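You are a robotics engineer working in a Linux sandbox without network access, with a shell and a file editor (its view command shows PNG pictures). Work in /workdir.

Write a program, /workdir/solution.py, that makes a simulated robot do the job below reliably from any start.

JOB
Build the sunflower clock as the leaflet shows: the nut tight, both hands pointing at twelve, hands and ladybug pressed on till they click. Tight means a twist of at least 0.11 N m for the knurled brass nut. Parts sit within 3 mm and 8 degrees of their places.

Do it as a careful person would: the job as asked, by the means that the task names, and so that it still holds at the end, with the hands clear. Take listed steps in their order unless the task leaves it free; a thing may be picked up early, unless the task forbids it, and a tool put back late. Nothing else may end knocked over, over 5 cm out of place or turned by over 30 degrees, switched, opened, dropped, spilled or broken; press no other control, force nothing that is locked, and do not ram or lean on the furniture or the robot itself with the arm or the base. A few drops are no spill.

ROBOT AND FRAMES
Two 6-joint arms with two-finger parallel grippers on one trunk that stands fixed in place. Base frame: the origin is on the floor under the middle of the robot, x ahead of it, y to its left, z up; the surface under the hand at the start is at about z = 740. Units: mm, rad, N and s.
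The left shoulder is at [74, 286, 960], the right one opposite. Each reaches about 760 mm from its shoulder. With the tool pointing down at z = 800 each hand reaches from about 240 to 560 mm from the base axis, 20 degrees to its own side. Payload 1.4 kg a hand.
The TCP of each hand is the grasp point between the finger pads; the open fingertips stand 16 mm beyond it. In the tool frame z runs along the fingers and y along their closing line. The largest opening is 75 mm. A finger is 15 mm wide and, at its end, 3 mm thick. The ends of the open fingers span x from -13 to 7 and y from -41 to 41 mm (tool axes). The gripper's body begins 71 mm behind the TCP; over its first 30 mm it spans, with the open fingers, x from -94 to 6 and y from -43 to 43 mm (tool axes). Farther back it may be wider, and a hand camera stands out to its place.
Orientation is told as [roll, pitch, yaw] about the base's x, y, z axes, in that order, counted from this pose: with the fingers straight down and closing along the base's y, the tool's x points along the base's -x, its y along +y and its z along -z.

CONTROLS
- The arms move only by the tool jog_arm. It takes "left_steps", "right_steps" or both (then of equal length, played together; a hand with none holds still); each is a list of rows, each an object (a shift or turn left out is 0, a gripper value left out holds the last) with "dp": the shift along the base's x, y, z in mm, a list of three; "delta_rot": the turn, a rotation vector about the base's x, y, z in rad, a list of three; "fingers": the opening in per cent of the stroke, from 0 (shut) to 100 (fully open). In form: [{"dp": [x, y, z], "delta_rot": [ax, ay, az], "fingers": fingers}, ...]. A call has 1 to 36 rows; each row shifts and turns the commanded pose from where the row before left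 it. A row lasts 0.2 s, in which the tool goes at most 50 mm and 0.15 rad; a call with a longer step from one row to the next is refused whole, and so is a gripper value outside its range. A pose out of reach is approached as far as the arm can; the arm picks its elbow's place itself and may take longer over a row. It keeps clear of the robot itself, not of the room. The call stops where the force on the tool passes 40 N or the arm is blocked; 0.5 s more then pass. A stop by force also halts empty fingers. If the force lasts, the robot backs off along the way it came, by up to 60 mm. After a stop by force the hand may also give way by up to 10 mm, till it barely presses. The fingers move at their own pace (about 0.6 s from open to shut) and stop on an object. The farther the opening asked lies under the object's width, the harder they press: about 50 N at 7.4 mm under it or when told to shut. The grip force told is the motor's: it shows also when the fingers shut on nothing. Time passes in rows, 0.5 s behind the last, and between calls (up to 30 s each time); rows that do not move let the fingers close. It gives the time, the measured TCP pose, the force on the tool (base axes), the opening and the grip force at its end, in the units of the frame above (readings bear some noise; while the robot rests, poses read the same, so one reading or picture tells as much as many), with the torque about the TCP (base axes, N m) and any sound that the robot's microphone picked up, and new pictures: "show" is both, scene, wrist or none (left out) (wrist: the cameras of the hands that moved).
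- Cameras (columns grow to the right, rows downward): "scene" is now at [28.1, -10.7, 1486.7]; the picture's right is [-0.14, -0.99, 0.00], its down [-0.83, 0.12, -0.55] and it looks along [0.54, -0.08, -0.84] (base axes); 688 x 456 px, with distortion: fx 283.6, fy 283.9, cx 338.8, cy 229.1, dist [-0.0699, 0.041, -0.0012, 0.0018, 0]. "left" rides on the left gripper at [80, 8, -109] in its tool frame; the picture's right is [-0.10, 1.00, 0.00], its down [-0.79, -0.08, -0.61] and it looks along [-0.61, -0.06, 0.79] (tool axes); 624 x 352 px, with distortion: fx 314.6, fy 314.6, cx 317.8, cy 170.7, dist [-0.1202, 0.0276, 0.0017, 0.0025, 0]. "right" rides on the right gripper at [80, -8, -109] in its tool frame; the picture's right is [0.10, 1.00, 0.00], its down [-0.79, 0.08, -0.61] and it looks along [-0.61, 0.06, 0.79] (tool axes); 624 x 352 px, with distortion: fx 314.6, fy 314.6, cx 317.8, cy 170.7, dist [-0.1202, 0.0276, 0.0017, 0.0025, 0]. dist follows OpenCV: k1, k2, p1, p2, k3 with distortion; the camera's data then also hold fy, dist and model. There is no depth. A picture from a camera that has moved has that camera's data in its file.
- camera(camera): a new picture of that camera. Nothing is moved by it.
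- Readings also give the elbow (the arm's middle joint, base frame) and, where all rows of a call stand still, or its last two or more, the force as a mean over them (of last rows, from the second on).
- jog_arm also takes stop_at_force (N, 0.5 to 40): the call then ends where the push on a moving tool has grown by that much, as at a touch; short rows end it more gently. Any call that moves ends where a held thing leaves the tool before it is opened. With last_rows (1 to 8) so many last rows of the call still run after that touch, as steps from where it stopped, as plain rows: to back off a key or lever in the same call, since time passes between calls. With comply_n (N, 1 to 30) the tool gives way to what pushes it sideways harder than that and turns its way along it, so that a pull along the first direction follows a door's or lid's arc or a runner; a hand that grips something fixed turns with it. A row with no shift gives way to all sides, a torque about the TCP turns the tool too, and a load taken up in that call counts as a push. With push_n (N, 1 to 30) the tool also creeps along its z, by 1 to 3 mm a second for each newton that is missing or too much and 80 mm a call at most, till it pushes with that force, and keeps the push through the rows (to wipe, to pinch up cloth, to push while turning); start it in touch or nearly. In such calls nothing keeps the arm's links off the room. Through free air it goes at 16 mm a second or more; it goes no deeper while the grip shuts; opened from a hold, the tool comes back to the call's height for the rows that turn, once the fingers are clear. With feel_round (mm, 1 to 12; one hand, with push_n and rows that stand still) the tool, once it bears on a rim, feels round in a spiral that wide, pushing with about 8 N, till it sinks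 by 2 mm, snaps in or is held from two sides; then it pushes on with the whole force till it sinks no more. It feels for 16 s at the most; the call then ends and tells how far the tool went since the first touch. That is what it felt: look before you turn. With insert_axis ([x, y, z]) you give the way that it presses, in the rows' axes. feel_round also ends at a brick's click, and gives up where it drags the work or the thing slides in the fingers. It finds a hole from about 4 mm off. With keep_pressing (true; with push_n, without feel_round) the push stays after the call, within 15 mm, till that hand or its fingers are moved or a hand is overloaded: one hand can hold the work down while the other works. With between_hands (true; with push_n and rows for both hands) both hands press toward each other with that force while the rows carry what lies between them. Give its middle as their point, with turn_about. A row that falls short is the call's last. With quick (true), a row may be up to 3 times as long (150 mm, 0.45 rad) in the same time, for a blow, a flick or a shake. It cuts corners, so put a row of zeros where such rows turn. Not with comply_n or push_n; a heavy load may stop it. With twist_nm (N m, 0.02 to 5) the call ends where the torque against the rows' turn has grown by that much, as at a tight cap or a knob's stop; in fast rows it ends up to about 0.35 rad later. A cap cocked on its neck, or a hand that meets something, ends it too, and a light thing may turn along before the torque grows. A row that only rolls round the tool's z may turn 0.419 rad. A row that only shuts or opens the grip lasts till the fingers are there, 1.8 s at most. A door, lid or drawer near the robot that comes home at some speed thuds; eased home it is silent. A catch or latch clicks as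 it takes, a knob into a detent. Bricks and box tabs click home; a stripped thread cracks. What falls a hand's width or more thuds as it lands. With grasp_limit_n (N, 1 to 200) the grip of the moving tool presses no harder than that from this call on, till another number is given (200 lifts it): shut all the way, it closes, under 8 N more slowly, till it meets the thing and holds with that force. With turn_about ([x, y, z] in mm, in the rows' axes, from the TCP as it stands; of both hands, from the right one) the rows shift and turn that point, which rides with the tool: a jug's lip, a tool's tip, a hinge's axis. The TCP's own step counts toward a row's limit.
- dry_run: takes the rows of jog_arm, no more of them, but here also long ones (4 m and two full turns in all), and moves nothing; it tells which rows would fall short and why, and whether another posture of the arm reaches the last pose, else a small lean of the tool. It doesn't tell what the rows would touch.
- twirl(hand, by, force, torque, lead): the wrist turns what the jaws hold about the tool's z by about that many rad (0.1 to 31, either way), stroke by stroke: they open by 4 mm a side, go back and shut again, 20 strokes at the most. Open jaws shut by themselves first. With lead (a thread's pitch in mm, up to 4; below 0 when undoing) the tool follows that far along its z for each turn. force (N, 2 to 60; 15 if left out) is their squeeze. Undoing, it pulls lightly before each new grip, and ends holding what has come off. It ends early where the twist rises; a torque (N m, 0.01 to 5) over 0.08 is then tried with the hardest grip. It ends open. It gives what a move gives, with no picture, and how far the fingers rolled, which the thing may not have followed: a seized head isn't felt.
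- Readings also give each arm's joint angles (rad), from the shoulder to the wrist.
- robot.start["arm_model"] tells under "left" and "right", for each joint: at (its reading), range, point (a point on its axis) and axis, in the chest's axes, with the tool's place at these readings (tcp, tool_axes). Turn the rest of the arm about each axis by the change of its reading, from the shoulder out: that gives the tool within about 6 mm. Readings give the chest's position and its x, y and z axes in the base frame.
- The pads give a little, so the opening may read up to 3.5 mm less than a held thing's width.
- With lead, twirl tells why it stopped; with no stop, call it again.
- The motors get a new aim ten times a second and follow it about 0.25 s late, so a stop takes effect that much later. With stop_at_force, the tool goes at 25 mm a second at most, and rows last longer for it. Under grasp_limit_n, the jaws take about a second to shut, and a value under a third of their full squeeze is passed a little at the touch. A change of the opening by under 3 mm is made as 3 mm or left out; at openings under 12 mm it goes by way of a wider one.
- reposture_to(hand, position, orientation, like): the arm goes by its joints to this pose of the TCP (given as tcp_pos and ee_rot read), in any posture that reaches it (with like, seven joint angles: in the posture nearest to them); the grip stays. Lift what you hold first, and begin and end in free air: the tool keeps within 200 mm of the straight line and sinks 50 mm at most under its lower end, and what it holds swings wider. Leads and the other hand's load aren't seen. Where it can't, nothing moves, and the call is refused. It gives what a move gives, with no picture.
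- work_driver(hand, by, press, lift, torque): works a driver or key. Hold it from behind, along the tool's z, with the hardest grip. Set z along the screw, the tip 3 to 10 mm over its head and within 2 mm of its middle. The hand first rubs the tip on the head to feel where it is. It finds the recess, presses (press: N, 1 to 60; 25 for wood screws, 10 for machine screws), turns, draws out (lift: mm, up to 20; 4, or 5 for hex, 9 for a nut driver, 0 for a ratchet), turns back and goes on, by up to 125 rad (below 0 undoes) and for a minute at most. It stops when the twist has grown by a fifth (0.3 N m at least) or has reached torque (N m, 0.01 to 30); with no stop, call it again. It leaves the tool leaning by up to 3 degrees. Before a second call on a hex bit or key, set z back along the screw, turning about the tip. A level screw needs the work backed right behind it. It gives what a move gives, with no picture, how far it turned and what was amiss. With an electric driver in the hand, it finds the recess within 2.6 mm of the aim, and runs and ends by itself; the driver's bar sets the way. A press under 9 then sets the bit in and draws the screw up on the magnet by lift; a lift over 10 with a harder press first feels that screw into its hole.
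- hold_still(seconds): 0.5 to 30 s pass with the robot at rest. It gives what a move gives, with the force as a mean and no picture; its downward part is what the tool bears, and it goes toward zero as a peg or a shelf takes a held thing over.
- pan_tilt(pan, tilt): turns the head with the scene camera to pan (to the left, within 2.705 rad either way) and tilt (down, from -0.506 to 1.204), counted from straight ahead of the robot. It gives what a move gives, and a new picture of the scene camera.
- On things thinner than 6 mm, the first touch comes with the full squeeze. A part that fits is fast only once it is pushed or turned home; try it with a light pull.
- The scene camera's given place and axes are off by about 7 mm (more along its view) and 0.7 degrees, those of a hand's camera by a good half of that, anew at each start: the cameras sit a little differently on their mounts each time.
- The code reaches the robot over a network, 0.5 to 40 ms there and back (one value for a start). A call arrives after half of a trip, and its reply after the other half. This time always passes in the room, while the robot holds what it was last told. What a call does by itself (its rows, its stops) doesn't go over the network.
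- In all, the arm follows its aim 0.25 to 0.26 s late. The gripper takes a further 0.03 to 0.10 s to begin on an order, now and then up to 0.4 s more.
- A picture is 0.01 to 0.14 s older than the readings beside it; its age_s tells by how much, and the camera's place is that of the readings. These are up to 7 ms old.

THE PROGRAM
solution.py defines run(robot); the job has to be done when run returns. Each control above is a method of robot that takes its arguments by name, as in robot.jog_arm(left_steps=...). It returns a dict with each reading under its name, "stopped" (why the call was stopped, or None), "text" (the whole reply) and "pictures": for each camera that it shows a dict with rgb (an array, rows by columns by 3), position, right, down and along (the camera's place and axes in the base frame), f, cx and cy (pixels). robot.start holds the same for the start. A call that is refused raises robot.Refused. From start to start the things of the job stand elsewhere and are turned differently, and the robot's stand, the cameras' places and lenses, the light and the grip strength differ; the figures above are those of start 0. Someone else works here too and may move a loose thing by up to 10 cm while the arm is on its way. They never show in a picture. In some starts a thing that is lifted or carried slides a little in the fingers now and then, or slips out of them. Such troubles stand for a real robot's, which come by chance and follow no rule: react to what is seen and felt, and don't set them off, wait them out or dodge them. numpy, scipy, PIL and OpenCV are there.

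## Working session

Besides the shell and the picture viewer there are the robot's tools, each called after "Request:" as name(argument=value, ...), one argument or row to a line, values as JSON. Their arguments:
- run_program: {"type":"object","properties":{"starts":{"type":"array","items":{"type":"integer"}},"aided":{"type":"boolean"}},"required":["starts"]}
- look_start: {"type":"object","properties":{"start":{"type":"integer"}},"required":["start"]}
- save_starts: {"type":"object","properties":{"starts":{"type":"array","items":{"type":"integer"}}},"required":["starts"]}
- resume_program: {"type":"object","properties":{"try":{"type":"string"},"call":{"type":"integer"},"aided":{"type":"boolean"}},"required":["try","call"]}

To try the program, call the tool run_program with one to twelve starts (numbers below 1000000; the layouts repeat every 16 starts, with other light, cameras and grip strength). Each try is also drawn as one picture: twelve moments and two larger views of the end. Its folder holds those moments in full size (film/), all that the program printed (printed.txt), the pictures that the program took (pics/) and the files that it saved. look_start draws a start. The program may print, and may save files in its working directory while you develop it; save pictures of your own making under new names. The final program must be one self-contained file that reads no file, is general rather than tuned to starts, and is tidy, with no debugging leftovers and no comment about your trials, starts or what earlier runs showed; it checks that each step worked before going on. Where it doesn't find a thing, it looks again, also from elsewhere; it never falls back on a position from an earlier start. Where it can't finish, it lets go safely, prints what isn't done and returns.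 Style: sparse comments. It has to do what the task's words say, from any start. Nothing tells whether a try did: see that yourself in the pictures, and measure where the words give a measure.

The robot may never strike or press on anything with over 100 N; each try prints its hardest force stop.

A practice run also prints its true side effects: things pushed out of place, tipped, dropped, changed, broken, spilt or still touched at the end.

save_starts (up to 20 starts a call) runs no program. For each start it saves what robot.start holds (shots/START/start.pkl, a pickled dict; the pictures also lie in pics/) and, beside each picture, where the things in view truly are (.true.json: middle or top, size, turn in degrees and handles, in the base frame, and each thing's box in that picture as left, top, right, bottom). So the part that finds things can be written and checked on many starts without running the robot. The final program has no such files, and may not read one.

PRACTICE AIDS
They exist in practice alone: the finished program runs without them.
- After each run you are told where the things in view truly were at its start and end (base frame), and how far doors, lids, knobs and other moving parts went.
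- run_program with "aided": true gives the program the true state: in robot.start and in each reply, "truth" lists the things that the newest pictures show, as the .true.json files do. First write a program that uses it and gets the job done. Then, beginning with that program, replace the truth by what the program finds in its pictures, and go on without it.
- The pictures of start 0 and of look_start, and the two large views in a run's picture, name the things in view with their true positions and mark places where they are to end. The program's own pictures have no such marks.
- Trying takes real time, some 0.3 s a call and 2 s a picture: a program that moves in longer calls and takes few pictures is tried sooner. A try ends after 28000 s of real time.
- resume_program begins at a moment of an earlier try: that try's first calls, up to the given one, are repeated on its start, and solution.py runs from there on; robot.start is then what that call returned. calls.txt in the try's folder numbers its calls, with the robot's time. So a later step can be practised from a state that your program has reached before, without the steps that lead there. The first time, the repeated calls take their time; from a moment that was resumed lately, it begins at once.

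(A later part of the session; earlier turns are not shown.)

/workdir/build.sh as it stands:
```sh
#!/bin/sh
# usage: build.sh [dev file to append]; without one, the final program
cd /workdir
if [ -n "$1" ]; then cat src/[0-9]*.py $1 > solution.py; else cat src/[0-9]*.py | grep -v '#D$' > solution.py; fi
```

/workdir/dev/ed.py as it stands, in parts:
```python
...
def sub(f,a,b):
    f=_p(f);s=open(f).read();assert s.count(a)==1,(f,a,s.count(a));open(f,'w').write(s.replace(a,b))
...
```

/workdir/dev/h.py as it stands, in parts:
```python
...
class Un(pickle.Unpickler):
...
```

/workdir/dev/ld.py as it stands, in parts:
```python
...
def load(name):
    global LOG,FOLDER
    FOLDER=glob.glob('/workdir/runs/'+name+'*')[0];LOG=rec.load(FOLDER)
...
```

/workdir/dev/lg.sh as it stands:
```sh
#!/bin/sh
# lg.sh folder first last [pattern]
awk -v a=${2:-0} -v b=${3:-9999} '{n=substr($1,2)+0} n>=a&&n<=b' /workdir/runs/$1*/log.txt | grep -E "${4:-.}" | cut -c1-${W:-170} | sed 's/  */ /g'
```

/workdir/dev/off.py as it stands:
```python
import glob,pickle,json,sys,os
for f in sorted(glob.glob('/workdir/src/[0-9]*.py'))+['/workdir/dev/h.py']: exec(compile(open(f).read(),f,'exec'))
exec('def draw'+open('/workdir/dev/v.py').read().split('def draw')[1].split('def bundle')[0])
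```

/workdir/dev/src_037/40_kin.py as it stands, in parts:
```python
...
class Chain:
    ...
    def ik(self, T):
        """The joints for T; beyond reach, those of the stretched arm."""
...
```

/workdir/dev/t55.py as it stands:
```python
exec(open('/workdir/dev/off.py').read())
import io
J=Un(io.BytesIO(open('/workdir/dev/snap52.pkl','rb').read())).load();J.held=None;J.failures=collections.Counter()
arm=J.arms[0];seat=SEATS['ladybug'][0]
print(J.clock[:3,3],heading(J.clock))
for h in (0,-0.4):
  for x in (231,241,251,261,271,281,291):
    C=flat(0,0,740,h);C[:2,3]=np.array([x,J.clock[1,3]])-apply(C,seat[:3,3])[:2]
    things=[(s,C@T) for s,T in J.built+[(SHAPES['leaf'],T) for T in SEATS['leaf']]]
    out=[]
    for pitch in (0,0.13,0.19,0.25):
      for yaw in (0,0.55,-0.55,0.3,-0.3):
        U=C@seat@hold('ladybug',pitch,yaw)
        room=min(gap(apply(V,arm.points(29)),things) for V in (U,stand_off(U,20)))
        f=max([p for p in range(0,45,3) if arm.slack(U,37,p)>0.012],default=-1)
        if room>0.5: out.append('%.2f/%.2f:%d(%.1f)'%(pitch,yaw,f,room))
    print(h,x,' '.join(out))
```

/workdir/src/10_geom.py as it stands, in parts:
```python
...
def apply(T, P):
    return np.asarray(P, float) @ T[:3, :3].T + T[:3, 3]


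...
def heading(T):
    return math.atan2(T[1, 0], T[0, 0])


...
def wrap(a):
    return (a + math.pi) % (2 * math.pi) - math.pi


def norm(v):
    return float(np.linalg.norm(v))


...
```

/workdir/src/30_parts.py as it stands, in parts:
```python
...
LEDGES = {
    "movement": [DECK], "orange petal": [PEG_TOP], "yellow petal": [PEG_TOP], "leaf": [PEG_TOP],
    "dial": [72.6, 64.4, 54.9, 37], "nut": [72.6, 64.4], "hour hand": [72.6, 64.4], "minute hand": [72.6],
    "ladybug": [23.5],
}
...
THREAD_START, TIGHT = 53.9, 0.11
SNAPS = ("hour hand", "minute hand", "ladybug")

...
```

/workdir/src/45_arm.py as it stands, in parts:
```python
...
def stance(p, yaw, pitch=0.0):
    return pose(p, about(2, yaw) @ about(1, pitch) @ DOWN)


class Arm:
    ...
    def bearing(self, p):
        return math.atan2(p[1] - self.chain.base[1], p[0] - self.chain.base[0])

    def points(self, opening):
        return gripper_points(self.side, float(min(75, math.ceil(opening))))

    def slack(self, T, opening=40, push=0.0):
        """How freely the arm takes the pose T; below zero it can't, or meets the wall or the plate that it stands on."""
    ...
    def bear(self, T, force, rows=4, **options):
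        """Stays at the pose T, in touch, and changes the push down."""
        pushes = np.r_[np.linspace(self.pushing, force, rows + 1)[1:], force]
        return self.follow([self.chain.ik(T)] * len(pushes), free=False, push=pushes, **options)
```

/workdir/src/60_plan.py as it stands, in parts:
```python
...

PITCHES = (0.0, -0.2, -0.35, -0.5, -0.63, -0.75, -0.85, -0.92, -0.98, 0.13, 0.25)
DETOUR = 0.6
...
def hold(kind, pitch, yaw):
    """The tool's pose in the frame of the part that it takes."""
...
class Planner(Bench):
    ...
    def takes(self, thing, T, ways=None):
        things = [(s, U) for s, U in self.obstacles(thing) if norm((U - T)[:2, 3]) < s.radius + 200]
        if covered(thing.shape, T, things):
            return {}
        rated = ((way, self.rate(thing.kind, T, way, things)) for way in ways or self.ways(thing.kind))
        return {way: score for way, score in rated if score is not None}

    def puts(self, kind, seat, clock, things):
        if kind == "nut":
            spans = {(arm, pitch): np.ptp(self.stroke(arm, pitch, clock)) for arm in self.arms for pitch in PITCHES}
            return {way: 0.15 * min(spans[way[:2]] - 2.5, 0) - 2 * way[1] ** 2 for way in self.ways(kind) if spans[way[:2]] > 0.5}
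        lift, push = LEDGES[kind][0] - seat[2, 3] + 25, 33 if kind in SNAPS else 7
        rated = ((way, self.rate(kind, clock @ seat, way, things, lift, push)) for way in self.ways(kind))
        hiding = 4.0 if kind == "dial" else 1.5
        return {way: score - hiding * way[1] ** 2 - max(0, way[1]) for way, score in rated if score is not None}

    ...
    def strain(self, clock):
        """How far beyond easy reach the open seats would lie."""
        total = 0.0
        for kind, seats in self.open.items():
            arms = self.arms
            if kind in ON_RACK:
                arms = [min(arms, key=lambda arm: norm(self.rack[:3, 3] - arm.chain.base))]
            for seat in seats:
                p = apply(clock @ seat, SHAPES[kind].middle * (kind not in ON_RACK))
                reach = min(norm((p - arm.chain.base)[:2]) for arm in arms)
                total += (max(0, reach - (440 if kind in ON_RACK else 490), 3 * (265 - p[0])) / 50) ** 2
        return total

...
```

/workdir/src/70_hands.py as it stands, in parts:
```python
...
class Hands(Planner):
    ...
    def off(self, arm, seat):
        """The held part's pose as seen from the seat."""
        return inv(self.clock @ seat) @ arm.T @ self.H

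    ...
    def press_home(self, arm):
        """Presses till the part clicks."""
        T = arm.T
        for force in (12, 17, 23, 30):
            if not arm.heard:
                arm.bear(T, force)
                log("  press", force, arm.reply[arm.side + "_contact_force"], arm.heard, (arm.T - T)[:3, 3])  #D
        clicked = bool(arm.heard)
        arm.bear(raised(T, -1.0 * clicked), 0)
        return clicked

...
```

```bash
cd /workdir && sed -i "s/^for h in (0,-0.4):/HOLDS['ladybug'].update(holds((0.3,-0.3,1.0,-1.0),0,3.5,21))\nfor h in (0,-0.4):/; s/(0,0.55,-0.55,0.3,-0.3)/(0,0.55,-0.55,0.3,-0.3,1.0,-1.0)/" dev/t55.py && python dev/t55.py
```

```text
[424.8 -44.3 740. ] 0.04351735694736507
0 231 0.00/0.00:12(4.8) 0.00/0.55:15(0.7) 0.00/-0.55:12(1.0) 0.00/0.30:15(2.0) 0.00/-0.30:12(2.3) 0.00/1.00:30(3.3) 0.00/-1.00:9(2.8) 0.13/0.00:15(2.9) 0.13/0.30:15(0.8) 0.13/-0.30:15(0.6) 0.13/1.00:42(3.4) 0.13/-1.00:15(2.8) 0.19/0.00:24(1.9) 0.19/1.00:42(3.4) 0.19/-1.00:15(2.8) 0.25/0.00:42(0.9) 0.25/1.00:42(3.4) 0.25/-1.00:18(2.8)
0 241 0.00/0.00:12(4.8) 0.00/0.55:15(0.7) 0.00/-0.55:9(1.0) 0.00/0.30:15(2.0) 0.00/-0.30:12(2.3) 0.00/1.00:39(3.3) 0.00/-1.00:9(2.8) 0.13/0.00:24(2.9) 0.13/0.30:27(0.8) 0.13/-0.30:15(0.6) 0.13/1.00:42(3.4) 0.13/-1.00:15(2.8) 0.19/0.00:24(1.9) 0.19/1.00:42(3.4) 0.19/-1.00:18(2.8) 0.25/0.00:42(0.9) 0.25/1.00:42(3.4) 0.25/-1.00:24(2.8)
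0 251 0.00/0.00:12(4.8) 0.00/0.55:15(0.7) 0.00/-0.55:12(1.0) 0.00/0.30:15(2.0) 0.00/-0.30:12(2.3) 0.00/1.00:42(3.3) 0.00/-1.00:12(2.8) 0.13/0.00:24(2.9) 0.13/0.30:33(0.8) 0.13/-0.30:24(0.6) 0.13/1.00:42(3.4) 0.13/-1.00:24(2.8) 0.19/0.00:42(1.9) 0.19/1.00:42(3.4) 0.19/-1.00:24(2.8) 0.25/0.00:42(0.9) 0.25/1.00:42(3.4) 0.25/-1.00:27(2.8)
0 261 0.00/0.00:15(4.8) 0.00/0.55:27(0.7) 0.00/-0.55:12(1.0) 0.00/0.30:24(2.0) 0.00/-0.30:12(2.3) 0.00/1.00:42(3.3) 0.00/-1.00:18(2.8) 0.13/0.00:42(2.9) 0.13/0.30:42(0.8) 0.13/-0.30:27(0.6) 0.13/1.00:42(3.4) 0.13/-1.00:27(2.8) 0.19/0.00:42(1.9) 0.19/1.00:42(3.4) 0.19/-1.00:33(2.8) 0.25/0.00:42(0.9) 0.25/1.00:42(3.4) 0.25/-1.00:39(2.8)
0 271 0.00/0.00:24(4.8) 0.00/0.55:39(0.7) 0.00/-0.55:21(1.0) 0.00/0.30:24(2.0) 0.00/-0.30:21(2.3) 0.00/1.00:42(3.3) 0.00/-1.00:27(2.8) 0.13/0.00:42(2.9) 0.13/0.30:42(0.8) 0.13/-0.30:42(0.6) 0.13/1.00:42(3.4) 0.13/-1.00:36(2.8) 0.19/0.00:42(1.9) 0.19/1.00:42(3.4) 0.19/-1.00:42(2.8) 0.25/0.00:42(0.9) 0.25/1.00:42(3.4) 0.25/-1.00:42(2.8)
0 281 0.00/0.00:30(4.8) 0.00/0.55:42(0.7) 0.00/-0.55:21(1.0) 0.00/0.30:39(2.0) 0.00/-0.30:24(2.3) 0.00/1.00:42(3.3) 0.00/-1.00:36(2.8) 0.13/0.00:42(2.9) 0.13/0.30:42(0.8) 0.13/-0.30:42(0.6) 0.13/1.00:42(3.4) 0.13/-1.00:42(2.8) 0.19/0.00:42(1.9) 0.19/1.00:42(3.4) 0.19/-1.00:42(2.8) 0.25/0.00:42(0.9) 0.25/1.00:42(3.4) 0.25/-1.00:42(2.8)
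0 291 0.00/0.00:42(4.8) 0.00/0.55:42(0.7) 0.00/-0.55:33(1.0) 0.00/0.30:42(2.0) 0.00/-0.30:33(2.3) 0.00/1.00:42(3.3) 0.00/-1.00:42(2.8) 0.13/0.00:42(2.9) 0.13/0.30:42(0.8) 0.13/-0.30:42(0.6) 0.13/1.00:42(3.4) 0.13/-1.00:42(2.8) 0.19/0.00:42(1.9) 0.19/1.00:42(3.4) 0.19/-1.00:42(2.8) 0.25/0.00:42(0.9) 0.25/1.00:42(3.4) 0.25/-1.00:42(2.8)
-0.4 231 0.00/0.00:12(4.8) 0.00/0.55:15(0.7) 0.00/-0.55:9(1.0) 0.00/0.30:12(2.0) 0.00/-0.30:9(2.3) 0.00/1.00:15(3.3) 0.00/-1.00:-1(2.8) 0.13/0.00:15(2.9) 0.13/0.30:15(0.8) 0.13/-0.30:15(0.6) 0.13/1.00:27(3.4) 0.13/-1.00:-1(2.8) 0.19/0.00:18(1.9) 0.19/1.00:42(3.4) 0.19/-1.00:-1(2.8) 0.25/0.00:18(0.9) 0.25/1.00:42(3.4) 0.25/-1.00:-1(2.8)
-0.4 241 0.00/0.00:12(4.8) 0.00/0.55:12(0.7) 0.00/-0.55:9(1.0) 0.00/0.30:12(2.0) 0.00/-0.30:12(2.3) 0.00/1.00:15(3.3) 0.00/-1.00:-1(2.8) 0.13/0.00:15(2.9) 0.13/0.30:15(0.8) 0.13/-0.30:15(0.6) 0.13/1.00:27(3.4) 0.13/-1.00:-1(2.8) 0.19/0.00:18(1.9) 0.19/1.00:42(3.4) 0.19/-1.00:-1(2.8) 0.25/0.00:27(0.9) 0.25/1.00:42(3.4) 0.25/-1.00:-1(2.8)
-0.4 251 0.00/0.00:12(4.8) 0.00/0.55:12(0.7) 0.00/-0.55:9(1.0) 0.00/0.30:12(2.0) 0.00/-0.30:12(2.3) 0.00/1.00:21(3.3) 0.00/-1.00:-1(2.8) 0.13/0.00:21(2.9) 0.13/0.30:24(0.8) 0.13/-0.30:18(0.6) 0.13/1.00:42(3.4) 0.13/-1.00:-1(2.8) 0.19/0.00:27(1.9) 0.19/1.00:42(3.4) 0.19/-1.00:-1(2.8) 0.25/0.00:42(0.9) 0.25/1.00:42(3.4) 0.25/-1.00:-1(2.8)
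-0.4 261 0.00/0.00:12(4.8) 0.00/0.55:15(0.7) 0.00/-0.55:18(1.0) 0.00/0.30:12(2.0) 0.00/-0.30:12(2.3) 0.00/1.00:27(3.3) 0.00/-1.00:-1(2.8) 0.13/0.00:24(2.9) 0.13/0.30:42(0.8) 0.13/-0.30:24(0.6) 0.13/1.00:42(3.4) 0.13/-1.00:-1(2.8) 0.19/0.00:42(1.9) 0.19/1.00:42(3.4) 0.19/-1.00:-1(2.8) 0.25/0.00:42(0.9) 0.25/1.00:42(3.4) 0.25/-1.00:-1(2.8)
-0.4 271 0.00/0.00:21(4.8) 0.00/0.55:24(0.7) 0.00/-0.55:24(1.0) 0.00/0.30:21(2.0) 0.00/-0.30:21(2.3) 0.00/1.00:42(3.3) 0.00/-1.00:-1(2.8) 0.13/0.00:42(2.9) 0.13/0.30:42(0.8) 0.13/-0.30:33(0.6) 0.13/1.00:42(3.4) 0.13/-1.00:-1(2.8) 0.19/0.00:42(1.9) 0.19/1.00:42(3.4) 0.19/-1.00:-1(2.8) 0.25/0.00:42(0.9) 0.25/1.00:42(3.4) 0.25/-1.00:-1(2.8)
-0.4 281 0.00/0.00:21(4.8) 0.00/0.55:30(0.7) 0.00/-0.55:33(1.0) 0.00/0.30:24(2.0) 0.00/-0.30:24(2.3) 0.00/1.00:42(3.3) 0.00/-1.00:-1(2.8) 0.13/0.00:42(2.9) 0.13/0.30:42(0.8) 0.13/-0.30:42(0.6) 0.13/1.00:42(3.4) 0.13/-1.00:-1(2.8) 0.19/0.00:42(1.9) 0.19/1.00:42(3.4) 0.19/-1.00:-1(2.8) 0.25/0.00:42(0.9) 0.25/1.00:42(3.4) 0.25/-1.00:42(2.8)
-0.4 291 0.00/0.00:33(4.8) 0.00/0.55:42(0.7) 0.00/-0.55:42(1.0) 0.00/0.30:42(2.0) 0.00/-0.30:36(2.3) 0.00/1.00:42(3.3) 0.00/-1.00:-1(2.8) 0.13/0.00:42(2.9) 0.13/0.30:42(0.8) 0.13/-0.30:42(0.6) 0.13/1.00:42(3.4) 0.13/-1.00:-1(2.8) 0.19/0.00:42(1.9) 0.19/1.00:42(3.4) 0.19/-1.00:42(2.8) 0.25/0.00:42(0.9) 0.25/1.00:42(3.4) 0.25/-1.00:42(2.8)
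```

```bash
cd /workdir && cat > /tmp/e.py <<'E'
exec(open('/workdir/dev/ed.py').read())
sub('src/60_plan.py','-0.98, 0.13, 0.25)','-0.98, 0.13, 0.19, 0.25)')
sub('src/60_plan.py','lift, push = LEDGES[kind][0] - seat[2, 3] + 25, 33 if kind in SNAPS else 7','lift, push = LEDGES[kind][0] - seat[2, 3] + 25, SNAPS.get(kind, 7)')
sub('src/60_plan.py','3 * (265 - p[0])','3 * (275 - p[0])')
sub('src/30_parts.py','SNAPS = ("hour hand", "minute hand", "ladybug")','# The push that has to be at hand for the parts that click on.\nSNAPS = {"hour hand": 33, "minute hand": 33, "ladybug": 26}')
sub('src/70_hands.py','            if not arm.heard:\n                arm.bear(T, force)','            if not arm.heard and arm.slack(T, arm.width, force) > 0:\n                arm.bear(T, force)')
E
cat dev/ed.py; python /tmp/e.py && ./build.sh dev/h.py && (python dev/t54.py 52 53 62 & python dev/t54.py 58 60 63; wait)
```

```text
def _p(f): return '/workdir/'+f if f.startswith('dev') else '/workdir/src/'+f+('' if f.endswith('.py') else '.py')
def sub(f,a,b):
    f=_p(f);s=open(f).read();assert s.count(a)==1,(f,a,s.count(a));open(f,'w').write(s.replace(a,b))
def cut(f,a,b,new):
    f=_p(f);s=open(f).read();i=s.index(a);j=s.index(b,i) if b else len(s);open(f,'w').write(s[:i]+new+s[j:])Traceback (most recent call last):
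  File "/tmp/e.py", line 2, in <module>
    sub('src/60_plan.py','-0.98, 0.13, 0.25)','-0.98, 0.13, 0.19, 0.25)')
    ~~~^^^^^^^^^^^^^^^^^^^^^^^^^^^^^^^^^^^^^^^^^^^^^^^^^^^^^^^^^^^^^^^^^^
  File "<string>", line 3, in sub
FileNotFoundError: [Errno 2] No such file or directory: '/workdir/src/src/60_plan.py'
```

```bash
cd /workdir && sed -i "s#'src/#'#" /tmp/e.py && python /tmp/e.py && ./build.sh dev/h.py && (python dev/t54.py 52 53 62 & python dev/t54.py 58 60 63; wait)
```

```text
52 L4 r=447 h=2: | R | R R35 L L | L L L L L-13 L35 L50 r35 L50 | R R | R | R screw(r 0.00 4.1) | R | R | R-13 16s
58 L10 r=487 h=0: | r63 R | R L35 L35 SLIDE(-60,-40,-23) r75 R20 | L20 L20 L-13 l l20 R R l20 R l R20 l75 R20 | R R | r50 R | R screw(r 0.00 4.2) | R | R | R-25 19s
53 L5 r=484 h=0: | R | R L L SLIDE(-60,-40,-52) R50 | L L L L L50 L50 L50 R35 | R R20 | R | R screw(r 0.00 4.1) | R | R | r63 R 16s
60 L12 r=522 h=85: | R35 | R L L20 r SLIDE(-60,-100,0) l63 R20 | R R20 L20 L20 l R l R l R l-25 R20 | R R20 | R | R screw(r 0.00 4.1) | R | R | R 19s
62 L14 r=467 h=-1: | R | R R R35 l63 R35 | R R L35 L35 l R R50 r63 R35 l R35 | R R | r50 R | R screw(r 0.00 4.1) | R20 | R20 | R-13 16s
63 L15 r=506 h=1: | R35 | R l63 R SLIDE(-60,0,-52) l-19 R35 l85 R35 | R R-13 L35 L35 l R r75 R20 l l35 R35 R35 | R R20 | r92 R | R screw(r 0.00 4.1) | R | R | R 13s
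```

```bash
cd /workdir && cat dev/x3.py; cat > dev/t56.py <<'E'
exec(open('/workdir/dev/off.py').read())
import io
J=Un(io.BytesIO(open('/workdir/dev/snap56.pkl','rb').read())).load()
a=J.arms[0];c=a.chain
print(c.low,c.high,c.links,np.abs(c.links),cmath.phase(c.links[1]/c.links[0]))
for pitch in (-0.85,-0.92,-0.98,-1.05):
  out=[]
  for r in range(660,740,6):
    T=stance(c.base+[r,0,752],0,pitch);q=c.ik(T);out.append('%d:%.2f'%(r,q[2]))
  print(pitch,out,q, apply(T,a.points(45)[-18:])[:,2].min())
for k in (55,56,57,59,63):
  J=Un(io.BytesIO(open('/workdir/dev/snap%d.pkl'%k,'rb').read())).load();J.failures=collections.Counter()
  for t in J.loose:
    r=min(norm((t.middle-a.chain.base)[:2]) for a in J.arms)
    if r>670:
      a=min(J.arms,key=lambda a:norm((t.middle-a.chain.base)[:2]))
      print(k,t.kind,t.middle,round(r),round(wrap(heading(t.T)-a.bearing(t.middle))*57.3),[(w[0].side,w[1],round(w[2],2),round(s,2),round(w[0].chain.ik(t.T@hold(t.kind,*w[1:]))[2],2)) for w,s in J.takes(t,t.T).items()][:6])
E
python dev/t56.py
```

```text
def run(robot):
    global REC
    REC=rec.Rec(robot);REC.txt=open('log.txt','w');job=Job(REC)
    job.survey();job.calibrate(job.nearest(job.clock[:3,3]));snapshot(job)
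[-2.6 -1.5  0.  -1.5  0.  -2.1] [3.  2.1 3.1 1.5 3.1 2.1] [264. -0.1j 245.-60.j   74. -0.1j] [264.  252.3  74. ] -0.24003437381907408
-0.85 ['660:0.90', '666:0.82', '672:0.73', '678:0.62', '684:0.47', '690:0.24', '696:0.24', '702:0.24', '708:0.24', '714:0.24', '720:0.24', '726:0.24', '732:0.24', '738:0.24'] [-0.   1.6  0.2  0.5  1.6 -0. ] 755.5123116947092
-0.92 ['660:1.03', '666:0.97', '672:0.90', '678:0.83', '684:0.74', '690:0.64', '696:0.49', '702:0.24', '708:0.24', '714:0.24', '720:0.24', '726:0.24', '732:0.24', '738:0.24'] [-0.   1.6  0.2  0.4  1.6 -0. ] 745.9040446845015
-0.98 ['660:1.13', '666:1.07', '672:1.01', '678:0.95', '684:0.88', '690:0.80', '696:0.71', '702:0.59', '708:0.41', '714:0.24', '720:0.24', '726:0.24', '732:0.24', '738:0.24'] [-0.   1.6  0.2  0.3  1.6 -0. ] 736.4319276760315
-1.05 ['660:1.21', '666:1.16', '672:1.11', '678:1.05', '684:0.99', '690:0.93', '696:0.86', '702:0.77', '708:0.68', '714:0.55', '720:0.32', '726:0.24', '732:0.24', '738:0.24'] [-0.   1.7  0.2  0.2  1.6 -0. ] 725.4527766315149
56 orange petal [687.3 -17.8 746.9] 682 65 []
57 yellow petal [739.7 172.8 746.9] 692 71 [('left', -0.92, -1.57, np.float64(-0.68), np.float64(0.62)), ('left', -0.98, -1.57, -0.68, np.float64(0.79))]
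59 yellow petal [700.9  44.7 746.9] 690 67 []
63 orange petal [710.1  92.7 746.9] 683 -12 [('left', -0.85, 0, np.float64(-0.58), np.float64(0.57))]
63 dial [ 738.9 -462.5  766.5] 686 14 [('right', -0.92, 0.0, -0.52, np.float64(0.8)), ('right', -0.92, 5.76, -0.52, np.float64(0.77)), ('right', -0.98, 0.0, -0.58, np.float64(0.94)), ('right', -0.98, 5.76, -0.58, np.float64(0.91))]
```

```bash
cd /workdir && echo 850 > dev/limit.txt && ./build.sh dev/h.py
```

```text
(no output)
```

Request:
run_program(
  starts=[72,73],
  aided=true,
)

```text
start 72: the program ran to its end; ended at 1289 s after 604 calls; force stops 1, the hardest at 40 N; side effects: none; picture: runs/041_start72/film.png
truly, at the start (base frame, mm): green clock back middle [485.0, -79.0, 758.0], turned -90.0 degrees; black clock movement middle [531.0, -255.0, 772.0], turned -69.0 degrees; orange petal middle [612.0, 78.0, 747.0], turned 117.0 degrees; yellow petal middle [526.0, 129.0, 747.0], turned -135.0 degrees; yellow petal middle [361.0, 390.0, 747.0], turned -135.0 degrees; orange petal middle [497.0, 334.0, 747.0], turned 16.0 degrees; yellow petal middle [638.0, 210.0, 747.0], turned 151.0 degrees; yellow petal middle [535.0, 398.0, 747.0], turned -168.0 degrees; orange petal middle [422.0, 146.0, 747.0], turned -17.0 degrees; yellow petal middle [499.0, 217.0, 747.0], turned 85.0 degrees; yellow petal middle [349.0, 199.0, 747.0], turned -97.0 degrees; orange petal middle [695.0, -23.0, 747.0], turned 88.0 degrees; yellow petal middle [449.0, 427.0, 747.0], turned -117.0 degrees; yellow petal middle [675.0, -154.0, 747.0], turned -52.0 degrees; brown clock dial middle [675.0, -415.0, 771.0], turned -80.0 degrees; green leaf middle [375.0, -266.0, 747.0], turned -25.0 degrees
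truly, at the end (base frame, mm): green clock back middle [424.0, -100.0, 758.0], turned -140.0 degrees; orange petal middle [398.0, -70.0, 763.0], turned 132.0 degrees; yellow petal middle [486.0, -54.0, 763.0], turned 70.0 degrees; yellow petal middle [372.0, -107.0, 763.0], turned 160.0 degrees; orange petal middle [523.0, -80.0, 763.0], turned 40.0 degrees; yellow petal middle [539.0, -167.0, 763.0], turned -20.0 degrees; yellow petal middle [440.0, -50.0, 763.0], turned 101.0 degrees; orange petal middle [388.0, -195.0, 763.0], turned -140.0 degrees; yellow petal middle [544.0, -122.0, 763.0], turned 10.0 degrees; yellow petal middle [368.0, -153.0, 763.0], turned -170.0 degrees; orange petal middle [512.0, -206.0, 763.0], turned -50.0 degrees; yellow petal middle [426.0, -221.0, 763.0], turned -110.0 degrees; yellow petal middle [471.0, -226.0, 763.0], turned -80.0 degrees; brown clock dial middle [455.0, -138.0, 778.0], turned -140.0 degrees; green leaf middle [396.0, 1.0, 762.0], turned 40.0 degrees; green leaf middle [330.0, -55.0, 762.0], turned -140.0 degrees
real 2609 s, 604 calls

start 73: the program ran to its end; ended at 229 s after 56 calls; force stops 0; side effects: none; picture: runs/041_start73/film.png
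truly, at the start (base frame, mm): green clock back middle [570.0, -98.0, 758.0], turned 73.0 degrees; black clock movement middle [530.0, -312.0, 772.0], turned -98.0 degrees; orange petal middle [355.0, -25.0, 747.0], turned 11.0 degrees; yellow petal middle [395.0, 380.0, 747.0], turned 114.0 degrees; yellow petal middle [405.0, 159.0, 747.0], turned -3.0 degrees; orange petal middle [447.0, 83.0, 747.0], turned -44.0 degrees; yellow petal middle [571.0, 287.0, 747.0], turned -91.0 degrees; yellow petal middle [458.0, 287.0, 747.0], turned -111.0 degrees; orange petal middle [534.0, 104.0, 747.0], turned 76.0 degrees; yellow petal middle [597.0, 154.0, 747.0], turned 83.0 degrees; yellow petal middle [736.0, 171.0, 747.0], turned 73.0 degrees; orange petal middle [525.0, 189.0, 747.0], turned -7.0 degrees; yellow petal middle [651.0, 310.0, 747.0], turned -82.0 degrees; yellow petal middle [676.0, 80.0, 747.0], turned -68.0 degrees; brown clock dial middle [688.0, -430.0, 771.0], turned -80.0 degrees; green leaf middle [377.0, -304.0, 747.0], turned -56.0 degrees
truly, at the end (base frame, mm): green clock back middle [570.0, -98.0, 758.0], turned 73.0 degrees; black clock movement middle [530.0, -312.0, 772.0], turned -98.0 degrees; orange petal middle [355.0, -25.0, 747.0], turned 11.0 degrees; yellow petal middle [395.0, 380.0, 747.0], turned 114.0 degrees; yellow petal middle [405.0, 159.0, 747.0], turned -3.0 degrees; orange petal middle [447.0, 83.0, 747.0], turned -44.0 degrees; yellow petal middle [571.0, 287.0, 747.0], turned -91.0 degrees; yellow petal middle [458.0, 287.0, 747.0], turned -111.0 degrees; orange petal middle [534.0, 104.0, 747.0], turned 76.0 degrees; yellow petal middle [597.0, 154.0, 747.0], turned 83.0 degrees; yellow petal middle [736.0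, 171.0, 747.0], turned 73.0 degrees; orange petal middle [525.0, 189.0, 747.0], turned -7.0 degrees; yellow petal middle [651.0, 310.0, 747.0], turned -82.0 degrees; yellow petal middle [676.0, 80.0, 747.0], turned -68.0 degrees; brown clock dial middle [688.0, -430.0, 771.0], turned -80.0 degrees; green leaf middle [377.0, -304.0, 747.0], turned -56.0 degrees
Not done: movement, orange petal, yellow petal, leaf, dial, nut, hour hand, minute hand, ladybug (the rack is not to be seen).
real 400 s, 56 calls
```

View /workdir/runs/041_start72/film.png

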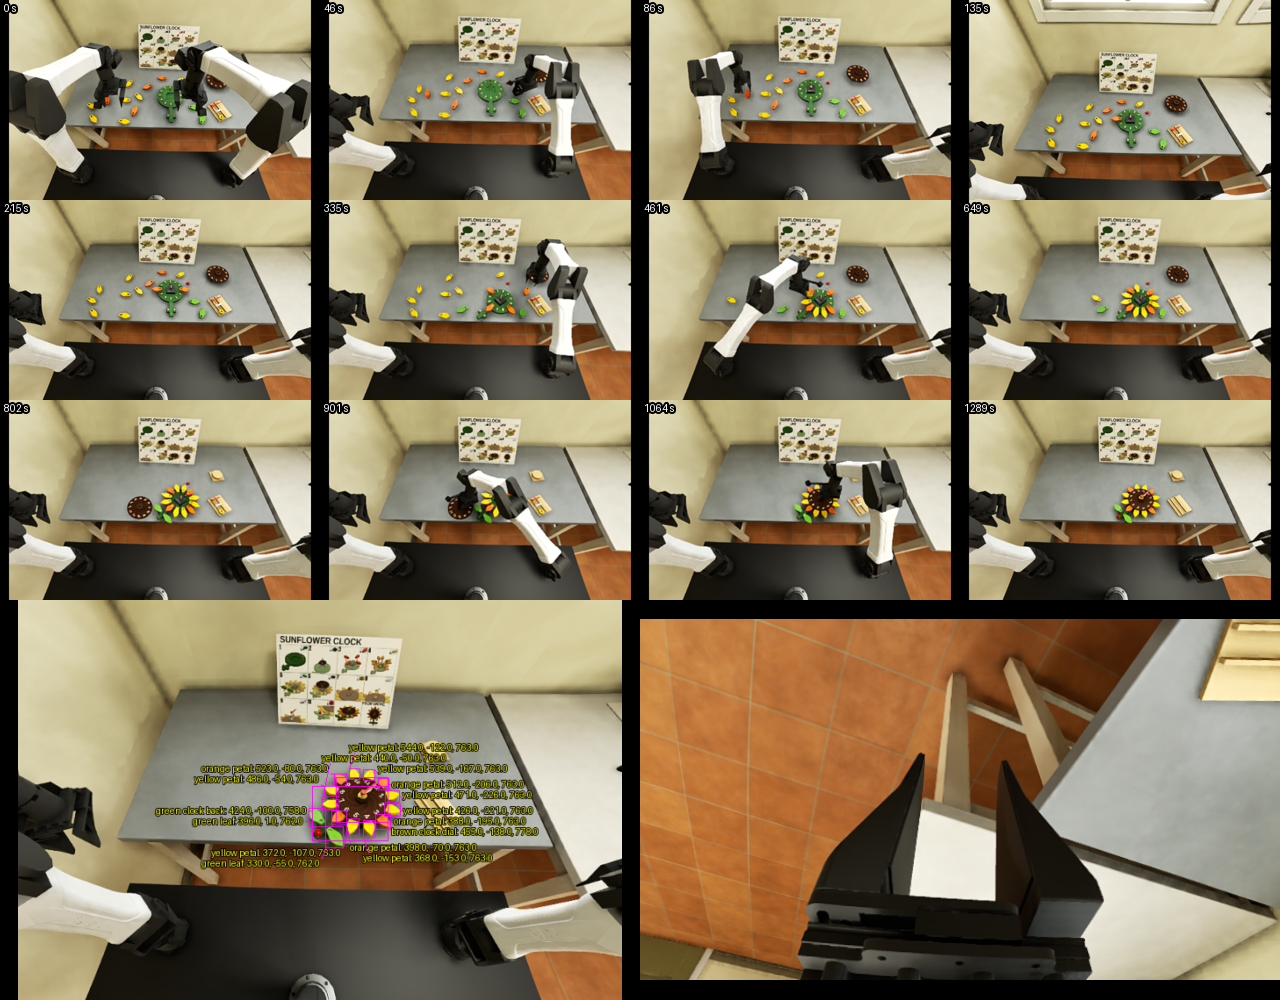

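```bash
cd /workdir; dev/lg.sh 041_start72 0 9999 'PLAN|TROUBLE|SLIDE|ASIDE|HUNT|SLID|landed|press|twist'; cat runs/041_start73/log.txt | head -20; cat src/35_find.py
```

```text
[9] PLAN movement [ 513.9 -253.7] ('right', 0.0, 4.71) seat [0. 0.] via None
[10] PLAN movement [ 530.3 -254.2] ('right', 0.0, 4.71) seat [0. 0.] via None
[15] SLID 1.9 px
[21] landed None [ 0.3 -0.2 4.7] [-1.2 -2. -2.2 -0.4 0.9 0.1] [2.1, 0.7, 5.1] 
[25] PLAN orange petal [399.4 156.8] ('left', 0.13, 0) seat [-0. 68.] via None
[30] PLAN orange petal [479.4 334.3] ('left', 0.0, 0) seat [-0. 68.] via None
[43] landed None [0.6 1.5 0.5] [-0.5 1. -0.7 0.9 0.3 0.1] [-5.2, 2.5, 4.0] 
[47] TROUBLE the clock isn't where it was
[56] HUNT orange petal [538.5 8.2 755. ] 0
[56] PLAN orange petal [408.1 150.6] ('left', 0.0, 0) seat [ 0. -68.] via [391.6 70.6]
[64] PLAN orange petal [390.7 72.8] ('right', 0.0, 3.14) seat [ 0. -68.] via None
[78] landed None [-0.2 1.1 9.9] [-0.8 -1.1 -0.8 -0.5 -1. -0. ] [-1.2, -0.1, 5.4] 
[82] PLAN orange petal [625.6 55.6] ('left', -0.5, 3.14) seat [-68. -0.] via None
[89] TROUBLE the left arm was stopped: stopped in row 5 (left hand): the held thing left the tool; the commanded pose is now the measured one
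[94] PLAN orange petal [598.1 48.1] ('left', -0.35, 3.14) seat [-68. -0.] via None
[95] PLAN orange petal [607.3 50. ] ('left', -0.63, 3.14) seat [-68. -0.] via [400.6 41.6]
[104] PLAN orange petal [396.5 46.1] ('right', 0.0, 3.14) seat [-68. -0.] via None
[116] landed None [-1. -0.4 9. ] [-1.1 0.1 -0.3 -0.1 0.3 0.2] [0.4, 0.4, 5.3] 
[120] PLAN orange petal [694.9 -42.5] None seat [68. 0.] via None
[120] SLIDE [-80.6 -59.2 -1.8 -0.1 -0.4 -51.6] ['leaf']
[120] ASIDE leaf
[128] PLAN orange petal [694.9 -42.5] None seat [68. 0.] via None
[128] SLIDE [-80.6 -59.2 -1.8 -0.1 -0.4 -51.6] []
[137] PLAN orange petal [694.9 -42.5] ('right', -0.98, -1.57) seat [68. 0.] via [ 548.4 -330.6]
[147] PLAN orange petal [ 550.4 -325.7] ('right', 0.0, 3.14) seat [68. 0.] via None
[161] landed None [-0.5 -0.4 9.8] [-2.3 -0.9 0.3 -0.8 0.5 -0.1] [-0.4, 0.7, 4.8] 
[165] PLAN yellow petal [558.1 403.1] ('left', -0.2, 3.14) seat [-58.9 34. ] via None
[178] landed None [-0.7 -0.8 9.3] [-0.3 0.8 -0.2 1.5 0.1 0.1] [-1.1, 0.6, 4.9] 
[182] PLAN yellow petal [378.1 410.6] ('left', -0.2, 3.14) seat [-58.9 -34. ] via None
[197] landed None [-0.5 0.9 9.2] [ 0.4 0.4 -0.9 0.9 -1.3 -0.1] [1.0, -0.4, 4.7] 
[201] PLAN yellow petal [353.1 223.1] ('left', 0.13, 0) seat [-34. -58.9] via None
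[214] landed None [0.1 0.3 7.5] [ 0.3 -0.2 -2.3 -0.1 -0.6 0. ] [0.3, -1.0, 4.1] 
[218] PLAN yellow petal [542.4 146.4] ('left', 0.13, 0) seat [-34. 58.9] via None
[228] landed None [-0.4 1. 7.4] [-0.5 0.9 -2.5 1.4 0. -0.1] [2.6, -1.9, 4.9] 
[232] PLAN yellow petal [452. 446.3] ('left', 0.0, 1.57) seat [ 34. -58.9] via [451.6 50.6]
[240] PLAN yellow petal [448.7 54.4] ('right', 0.0, 3.14) seat [ 34. -58.9] via None
[252] landed None [-0.6 0.3 7. ] [-1. 0.1 -0.4 0.2 0.4 0.1] [-0.1, -0.8, 3.5] 
[256] PLAN yellow petal [ 659.5 -133.9] ('right', -0.63, 1.57) seat [ 58.9 -34. ] via [ 530. -278.8]
[265] PLAN yellow petal [ 531.3 -278.3] ('right', 0.0, 0) seat [ 58.9 -34. ] via None
[277] landed None [-0.2 0.6 9.9] [ 0.2 -0.5 0.7 -0.7 0.8 -0.3] [0.6, -0.2, 4.5] 
[281] PLAN yellow petal [498.4 197. ] ('left', 0.0, 0) seat [58.9 34. ] via [451.6 29.4]
[290] PLAN yellow petal [655.6 195.6] ('left', -0.5, 3.14) seat [58.9 34. ] via [459.4 121.6]
[298] PLAN yellow petal [457.6 123.8] ('right', -0.5, 0) seat [58.9 34. ] via None
[300] PLAN yellow petal [453. 30.5] ('right', -0.35, 0) seat [34. 58.9] via None
[311] landed None [-0.5 -0.1 5.8] [-1. -0.1 -0.2 -1. 0.4 -0.1] [-3.6, -1.6, 4.1] 
[315] PLAN yellow petal [460.8 129.6] ('left', 0.0, 0) seat [58.9 34. ] via [451.6 29.4]
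[324] PLAN yellow petal [450.2 29.3] ('right', -0.35, 0) seat [58.9 34. ] via None
[336] landed None [0.3 0. 6.8] [ 0.2 0.1 -0.2 -0.8 -0.3 -0.2] [1.0, 0.1, 2.7] 
[340] PLAN leaf [401.8 79.4] ('right', 0.0, 3.14) seat [-145. -19.] via None
[351] landed None [ 0.1 0.1 10.4] [-0.5 -0.4 -0.1 -0.2 -0.2 0.2] [-0.6, 0.3, 4.4] 
[355] PLAN leaf [ 350.9 -257. ] ('right', 0.0, 0) seat [-145. 19.] via None
[365] landed None [0.4 0. 8.4] [ 1. 0.3 -2.3 0.4 0.2 0.1] [0.6, -0.1, 5.1] 
[369] PLAN dial [ 651.8 -414.2] ('right', -0.63, 0.52) seat [0. 0.] via [410. 120.]
[371] PLAN dial [ 651.8 -414.2] ('right', -0.63, 0.52) seat [0. 0.] via [410. 120.]
[372] PLAN dial [ 676. -413.7] ('right', -0.63, 5.76) seat [0. 0.] via [410. 120.]
[381] PLAN dial [408.1 118.9] ('right', 0.13, 3.14) seat [0. 0.] via None
[386] TROUBLE the right arm was stopped: stopped in row 6 (right hand): the held thing left the tool; the commanded pose is now the measured one
[391] PLAN dial [395.8 121.8] ('right', -0.35, 0.52) seat [0. 0.] via None
[393] PLAN dial [395.8 121.8] ('right', -0.35, 0.52) seat [0. 0.] via None
[394] PLAN dial [409. 114.4] ('right', 0.19, 3.14) seat [0. 0.] via None
[400] TROUBLE the right arm was stopped: stopped in row 6 (right hand): the held thing left the tool; the commanded pose is now the measured one
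[405] PLAN dial [395.8 105.8] ('right', -0.35, 0.0) seat [0. 0.] via None
[407] PLAN dial [395.8 105.8] ('right', -0.35, 0.0) seat [0. 0.] via None
[408] PLAN dial [405.5 109.3] ('right', 0.0, 3.14) seat [0. 0.] via None
[409] PLAN dial [403.8 111.5] ('right', 0.25, 3.14) seat [0. 0.] via None
[423] landed None [ 0.3 -1.8 4.3] [ 0.3 -1.8 1.1 0.4 -0.4 0.1] [0.8, 0.8, 4.4] 
[427] PLAN nut [ 367.4 -378.5] ('right', 0.0, 1.05) seat [0. 0.] via None
[445] landed None [-1.9 -3.5 8.9] [-1.6 -2.7 7.6 -0.5 0.3 -0. ] [-0.9, 0.2, 6.4] 
[514] twist [16.6 13.5 16.5 8.5 10.5] 
[519] twist [26.5 23.5 17.5 15.5 14.5] 
[522] PLAN hour hand [ 417.6 -358.3] ('right', 0.0, 0) seat [0. 0.] via None
[537] landed None [-1.2 0.6 9.8] [-1.7 0.1 2.9 -0.4 1.1 -0.1] [0.2, 0.7, 6.2] 
[538] press 12 [0.1, 0.5, 11.6] [-0.1 -0.9 -1.1]
[539] press 17 [1.1, 0.6, 14.0] snap [-0.1 -0.9 -2.6]
[542] PLAN minute hand [ 457.5 -336.6] ('right', 0.0, 0) seat [0. 0.] via None
[560] landed 6.799999999999997 [0.6 1.7 9.3] [ 0.5 1.5 8.8 -0. 0.8 -0.1] [-0.7, -0.3, 5.7] 
[570] landed None [ 0.1 -0.2 5.8] [-0.3 -0.8 1.1 -0.5 0.6 -0.2] [2.0, 0.8, 4.8] 
[571] press 12 [-0.2, 0.0, 11.0] [-0.4 -0.4 -1.8]
[572] press 17 [-0.1, 0.0, 12.5] [-0.4 -0.6 -2.2]
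[573] press 23 [-1.8, 0.3, 16.7] snap [-0.5 -0.8 -3.9]
[576] PLAN ladybug [ 584.8 -202.7] ('right', 0.13, 3.14) seat [-172. 0.] via None
[577] PLAN ladybug [ 600.6 -197.5] ('right', -0.35, -0.55) seat [-172. 0.] via [ 370. -260.]
[587] PLAN ladybug [ 365.9 -262.7] ('right', 0.0, 3.14) seat [-172. 0.] via None
[598] landed None [0.1 0.8 6.5] [-0.4 0.3 0.9 -0.7 0.4 -0.3] [1.4, 0.7, 8.4] 
[599] press 12 [0.4, 0.2, 11.5] [-0.7 0. -0.9]
[600] press 17 [-0.1, -0.3, 13.7] snap [-1.3 0.2 -2.4]
[3] edge 562.0
[8] TROUBLE the rack is not to be seen
[9] edge 558.0
[14] TROUBLE the rack is not to be seen
[15] edge 558.0
[20] TROUBLE the rack is not to be seen
[21] edge 558.0
[26] TROUBLE the rack is not to be seen
[27] edge 558.0
[32] TROUBLE the rack is not to be seen
[33] edge 558.0
[38] TROUBLE the rack is not to be seen
[39] edge 558.0
[44] TROUBLE the rack is not to be seen
[45] edge 558.0
[50] TROUBLE the rack is not to be seen
[51] edge 558.0
[56] TROUBLE the rack is not to be seen


# ---------------------------------------------------------------- finding things

def overhead(view, z, box, mm):
    """The pixels of a grid on the plane z (rows along y), and which of them show it."""
    x, y = np.meshgrid(np.arange(box[0], box[1], mm), np.arange(box[2], box[3], mm))
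    X = apply(inv(view.T), np.stack([x, y, np.full(x.shape, float(z))], -1))
    uv = view.pixels(X)
    known = view.within(uv) & (np.hypot(X[..., 0], X[..., 1]) < 1.7 * X[..., 2])
    if view.hand:
        known &= sample(view.masked, uv) == 0
    return uv, known


def stencil(parts, mm, yaw):
    """Weights for each colour that a group shows from above, and for a band around it; its origin is in the middle."""
    blocks = [(c, apply(T, b)) for s, T in parts for c, b in zip(s.colours, s.blocks)]
    blocks += [("hole", apply(T, rim) + UP * 0.1) for s, T in parts for rim in s.rims]
    skirt = 0.35 * min(parts[0][0].top, 22) + mm
    n = math.ceil((max(np.linalg.norm(b[:, :2], axis=1).max() for _, b in blocks) + skirt + 8) / mm)
    names = sorted({c for c, _ in blocks})
    fine = np.zeros((6 * n + 3,) * 2, np.uint8)
    for c, b in sorted(blocks, key=lambda block: block[1][:, 2].max()):
        points = ((turned(b[:, :2], yaw) / mm + n) * 3 + 1).round().astype(np.int32)
        cv2.fillConvexPoly(fine, cv2.convexHull(points), names.index(c) + 1)
    away = cv2.distanceTransform((fine == 0).astype(np.uint8), cv2.DIST_L2, 3) * mm / 3

    def coarse(mask):
        return cv2.resize(mask.astype(np.float32), (2 * n + 1,) * 2, interpolation=cv2.INTER_AREA)

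    masks = {c: coarse(fine == k + 1) for k, c in enumerate(names) if c != "hole"}
    masks = {c: m for c, m in masks.items() if m.sum() > 0.03 * (fine > 0).sum() / 9}
    area, band_ = sum(m.sum() for m in masks.values()), coarse((away > skirt) & (away < skirt + 7))
    return {c: m / area for c, m in masks.items()}, band_ / band_.sum()


def spot(view, parts, z, box, most=1, bare=True, least=0.55):
    """Rough poses of a group that lies at the height z within box, with bare table around it or not."""
    main = parts[0][0]
    size = max(norm(T[:2, 3]) + s.radius for s, T in parts)
    mm = 4.0 if size > 70 else 2.5 if size > 30 else 1.5
    wide = np.array(box) + np.array([-1, 1, -1, 1]) * (size + 20)
    uv, known = overhead(view, z + 1.2 * main.middle[2], wide, mm)

    @functools.lru_cache(maxsize=None)
    def layer(colour):
        return np.where(known, sample(view.colour({"white": "bright"}.get(colour, colour)), uv), np.float32(0.4))

    rest = layer("table") if bare else 1 - layer(main.colours[0])
    count = 1 if main in (SHAPES["dial"], SHAPES["nut"]) else 72 if size > 150 else 24 if size > 30 else 12
    best, which = np.zeros_like(rest), np.zeros_like(rest)
    for yaw in np.arange(count) * 2 * math.pi / count:
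        inside, outside = stencil(parts, mm, yaw)
        score = sum(cv2.filter2D(layer(c), -1, m) for c, m in inside.items()) * cv2.filter2D(rest, -1, outside)
        which[score > best] = yaw
        best = np.maximum(best, score)
    found = []
    while len(found) < most and best.max() > least:
        row, col = np.unravel_index(best.argmax(), best.shape)
        T = flat(wide[0] + col * mm, wide[2] + row * mm, z, which[row, col])
        cv2.circle(best, (int(col), int(row)), int(0.4 * main.radius / mm), 0, -1)
        apart = all(norm(apply(T, main.middle) - apply(U, main.middle)) > 0.55 * main.radius for U in found)
        if apart and box[0] <= T[0, 3] <= box[1] and box[2] <= T[1, 3] <= box[3]:
            found.append(T)
    return found


def around(T, reach):
    return T[0, 3] - reach, T[0, 3] + reach, T[1, 3] - reach, T[1, 3] + reach


@functools.lru_cache(maxsize=None)
def numerals():
    image = np.zeros((640, 640), np.uint8)
    for hour in range(1, 13):
        (w, h), _ = cv2.getTextSize(str(hour), cv2.FONT_HERSHEY_SIMPLEX, 2.3, 10)
        x, y = 320 + 252 * math.sin(hour * math.pi / 6), 320 - 252 * math.cos(hour * math.pi / 6)
        cv2.putText(image, str(hour), (round(x - w / 2), round(y + h / 2 - 3)), cv2.FONT_HERSHEY_SIMPLEX, 2.3, 255, 10)
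    return cv2.GaussianBlur(image.astype(np.float32), (0, 0), 3)


def dial_heading(view, T):
    """The dial's pose with x toward its twelve, and how far that reading leads the next best."""
    a, r = np.meshgrid(np.arange(360) * math.pi / 180, np.arange(52.0, 75.0))
    P = np.stack([r * np.cos(a), r * np.sin(a), np.full(a.shape, 5.0)], -1)
    uv = view.project(apply(T, P))
    known = view.within(uv) & ((sample(view.masked, uv) == 0) if view.hand else True)
    if known.mean() < 0.3:
        return T, 0.0
    seen = sample(view.rgb[..., 2], uv)
    seen = (seen - seen[known].mean()) * known
    model = sample(numerals(), 319.5 - 4 * P[..., 1::-1])
    model -= model.mean()
    rolled = [np.roll(model, k, 1) * known for k in range(360)]
    match = np.array([(m * seen).sum() / (norm(m) * norm(seen) + 1e-9) for m in rolled])
    k = int(match.argmax())
    match = np.roll(match, -k)
    k += 0.5 * (match[-1] - match[1]) / min(match[-1] - 2 * match[0] + match[1], -1e-9)
    return T @ flat(0, 0, 0, math.radians(k)), match[0] - match[15:-15].max()


def find_leaflet(view):
    """The leaflet as a wedge that leans back from its foot, or None."""
    box, mm = (450, 1300, -800, 800), 4.0
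    uv, known = overhead(view, TABLE, box, mm)
    bright = known & (sample(view.colour("bright"), uv) > 0.5)
    bright = cv2.morphologyEx(bright.astype(np.uint8), cv2.MORPH_CLOSE, np.ones((5, 5), np.uint8))
    for contour in sorted(cv2.findContours(bright, cv2.RETR_EXTERNAL, cv2.CHAIN_APPROX_NONE)[0], key=len)[:-4:-1]:
        hull = cv2.approxPolyDP(cv2.convexHull(contour), 3, True)[:, 0] * mm + box[::2]
        for a, b in zip(hull, np.roll(hull, -1, 0)):
            mid, along = (a + b) / 2, a - b
            if 330 < along[1] < 520 and abs(along[0]) < 0.5 * along[1] and mid[0] < 900 and abs(mid[1]) < 500:
                return flat(*mid, TABLE, math.atan2(-along[0], along[1]))
    return None


def find_left_edge(view):
    """The y at which the grey table gives way to the wall behind it, or None."""
    box, mm = (320, 860, 340, 780), 4.0
    uv, known = overhead(view, TABLE, box, mm)
    s, v = sample(view.s, uv), sample(view.v, uv)
    known &= (v > 0.55) & (s < 0.6)
    steps = np.where(known[6:] & known[:-6], s[6:] - s[:-6], np.nan)
    rise = np.array([np.nanmedian(row) if np.isfinite(row).sum() > 20 else 0.0 for row in steps])
    rows = np.flatnonzero(rise > 0.6 * rise.max())
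    return box[2] + mm * (rows[0] + 5.5) if rise.max() > 0.08 else None
```

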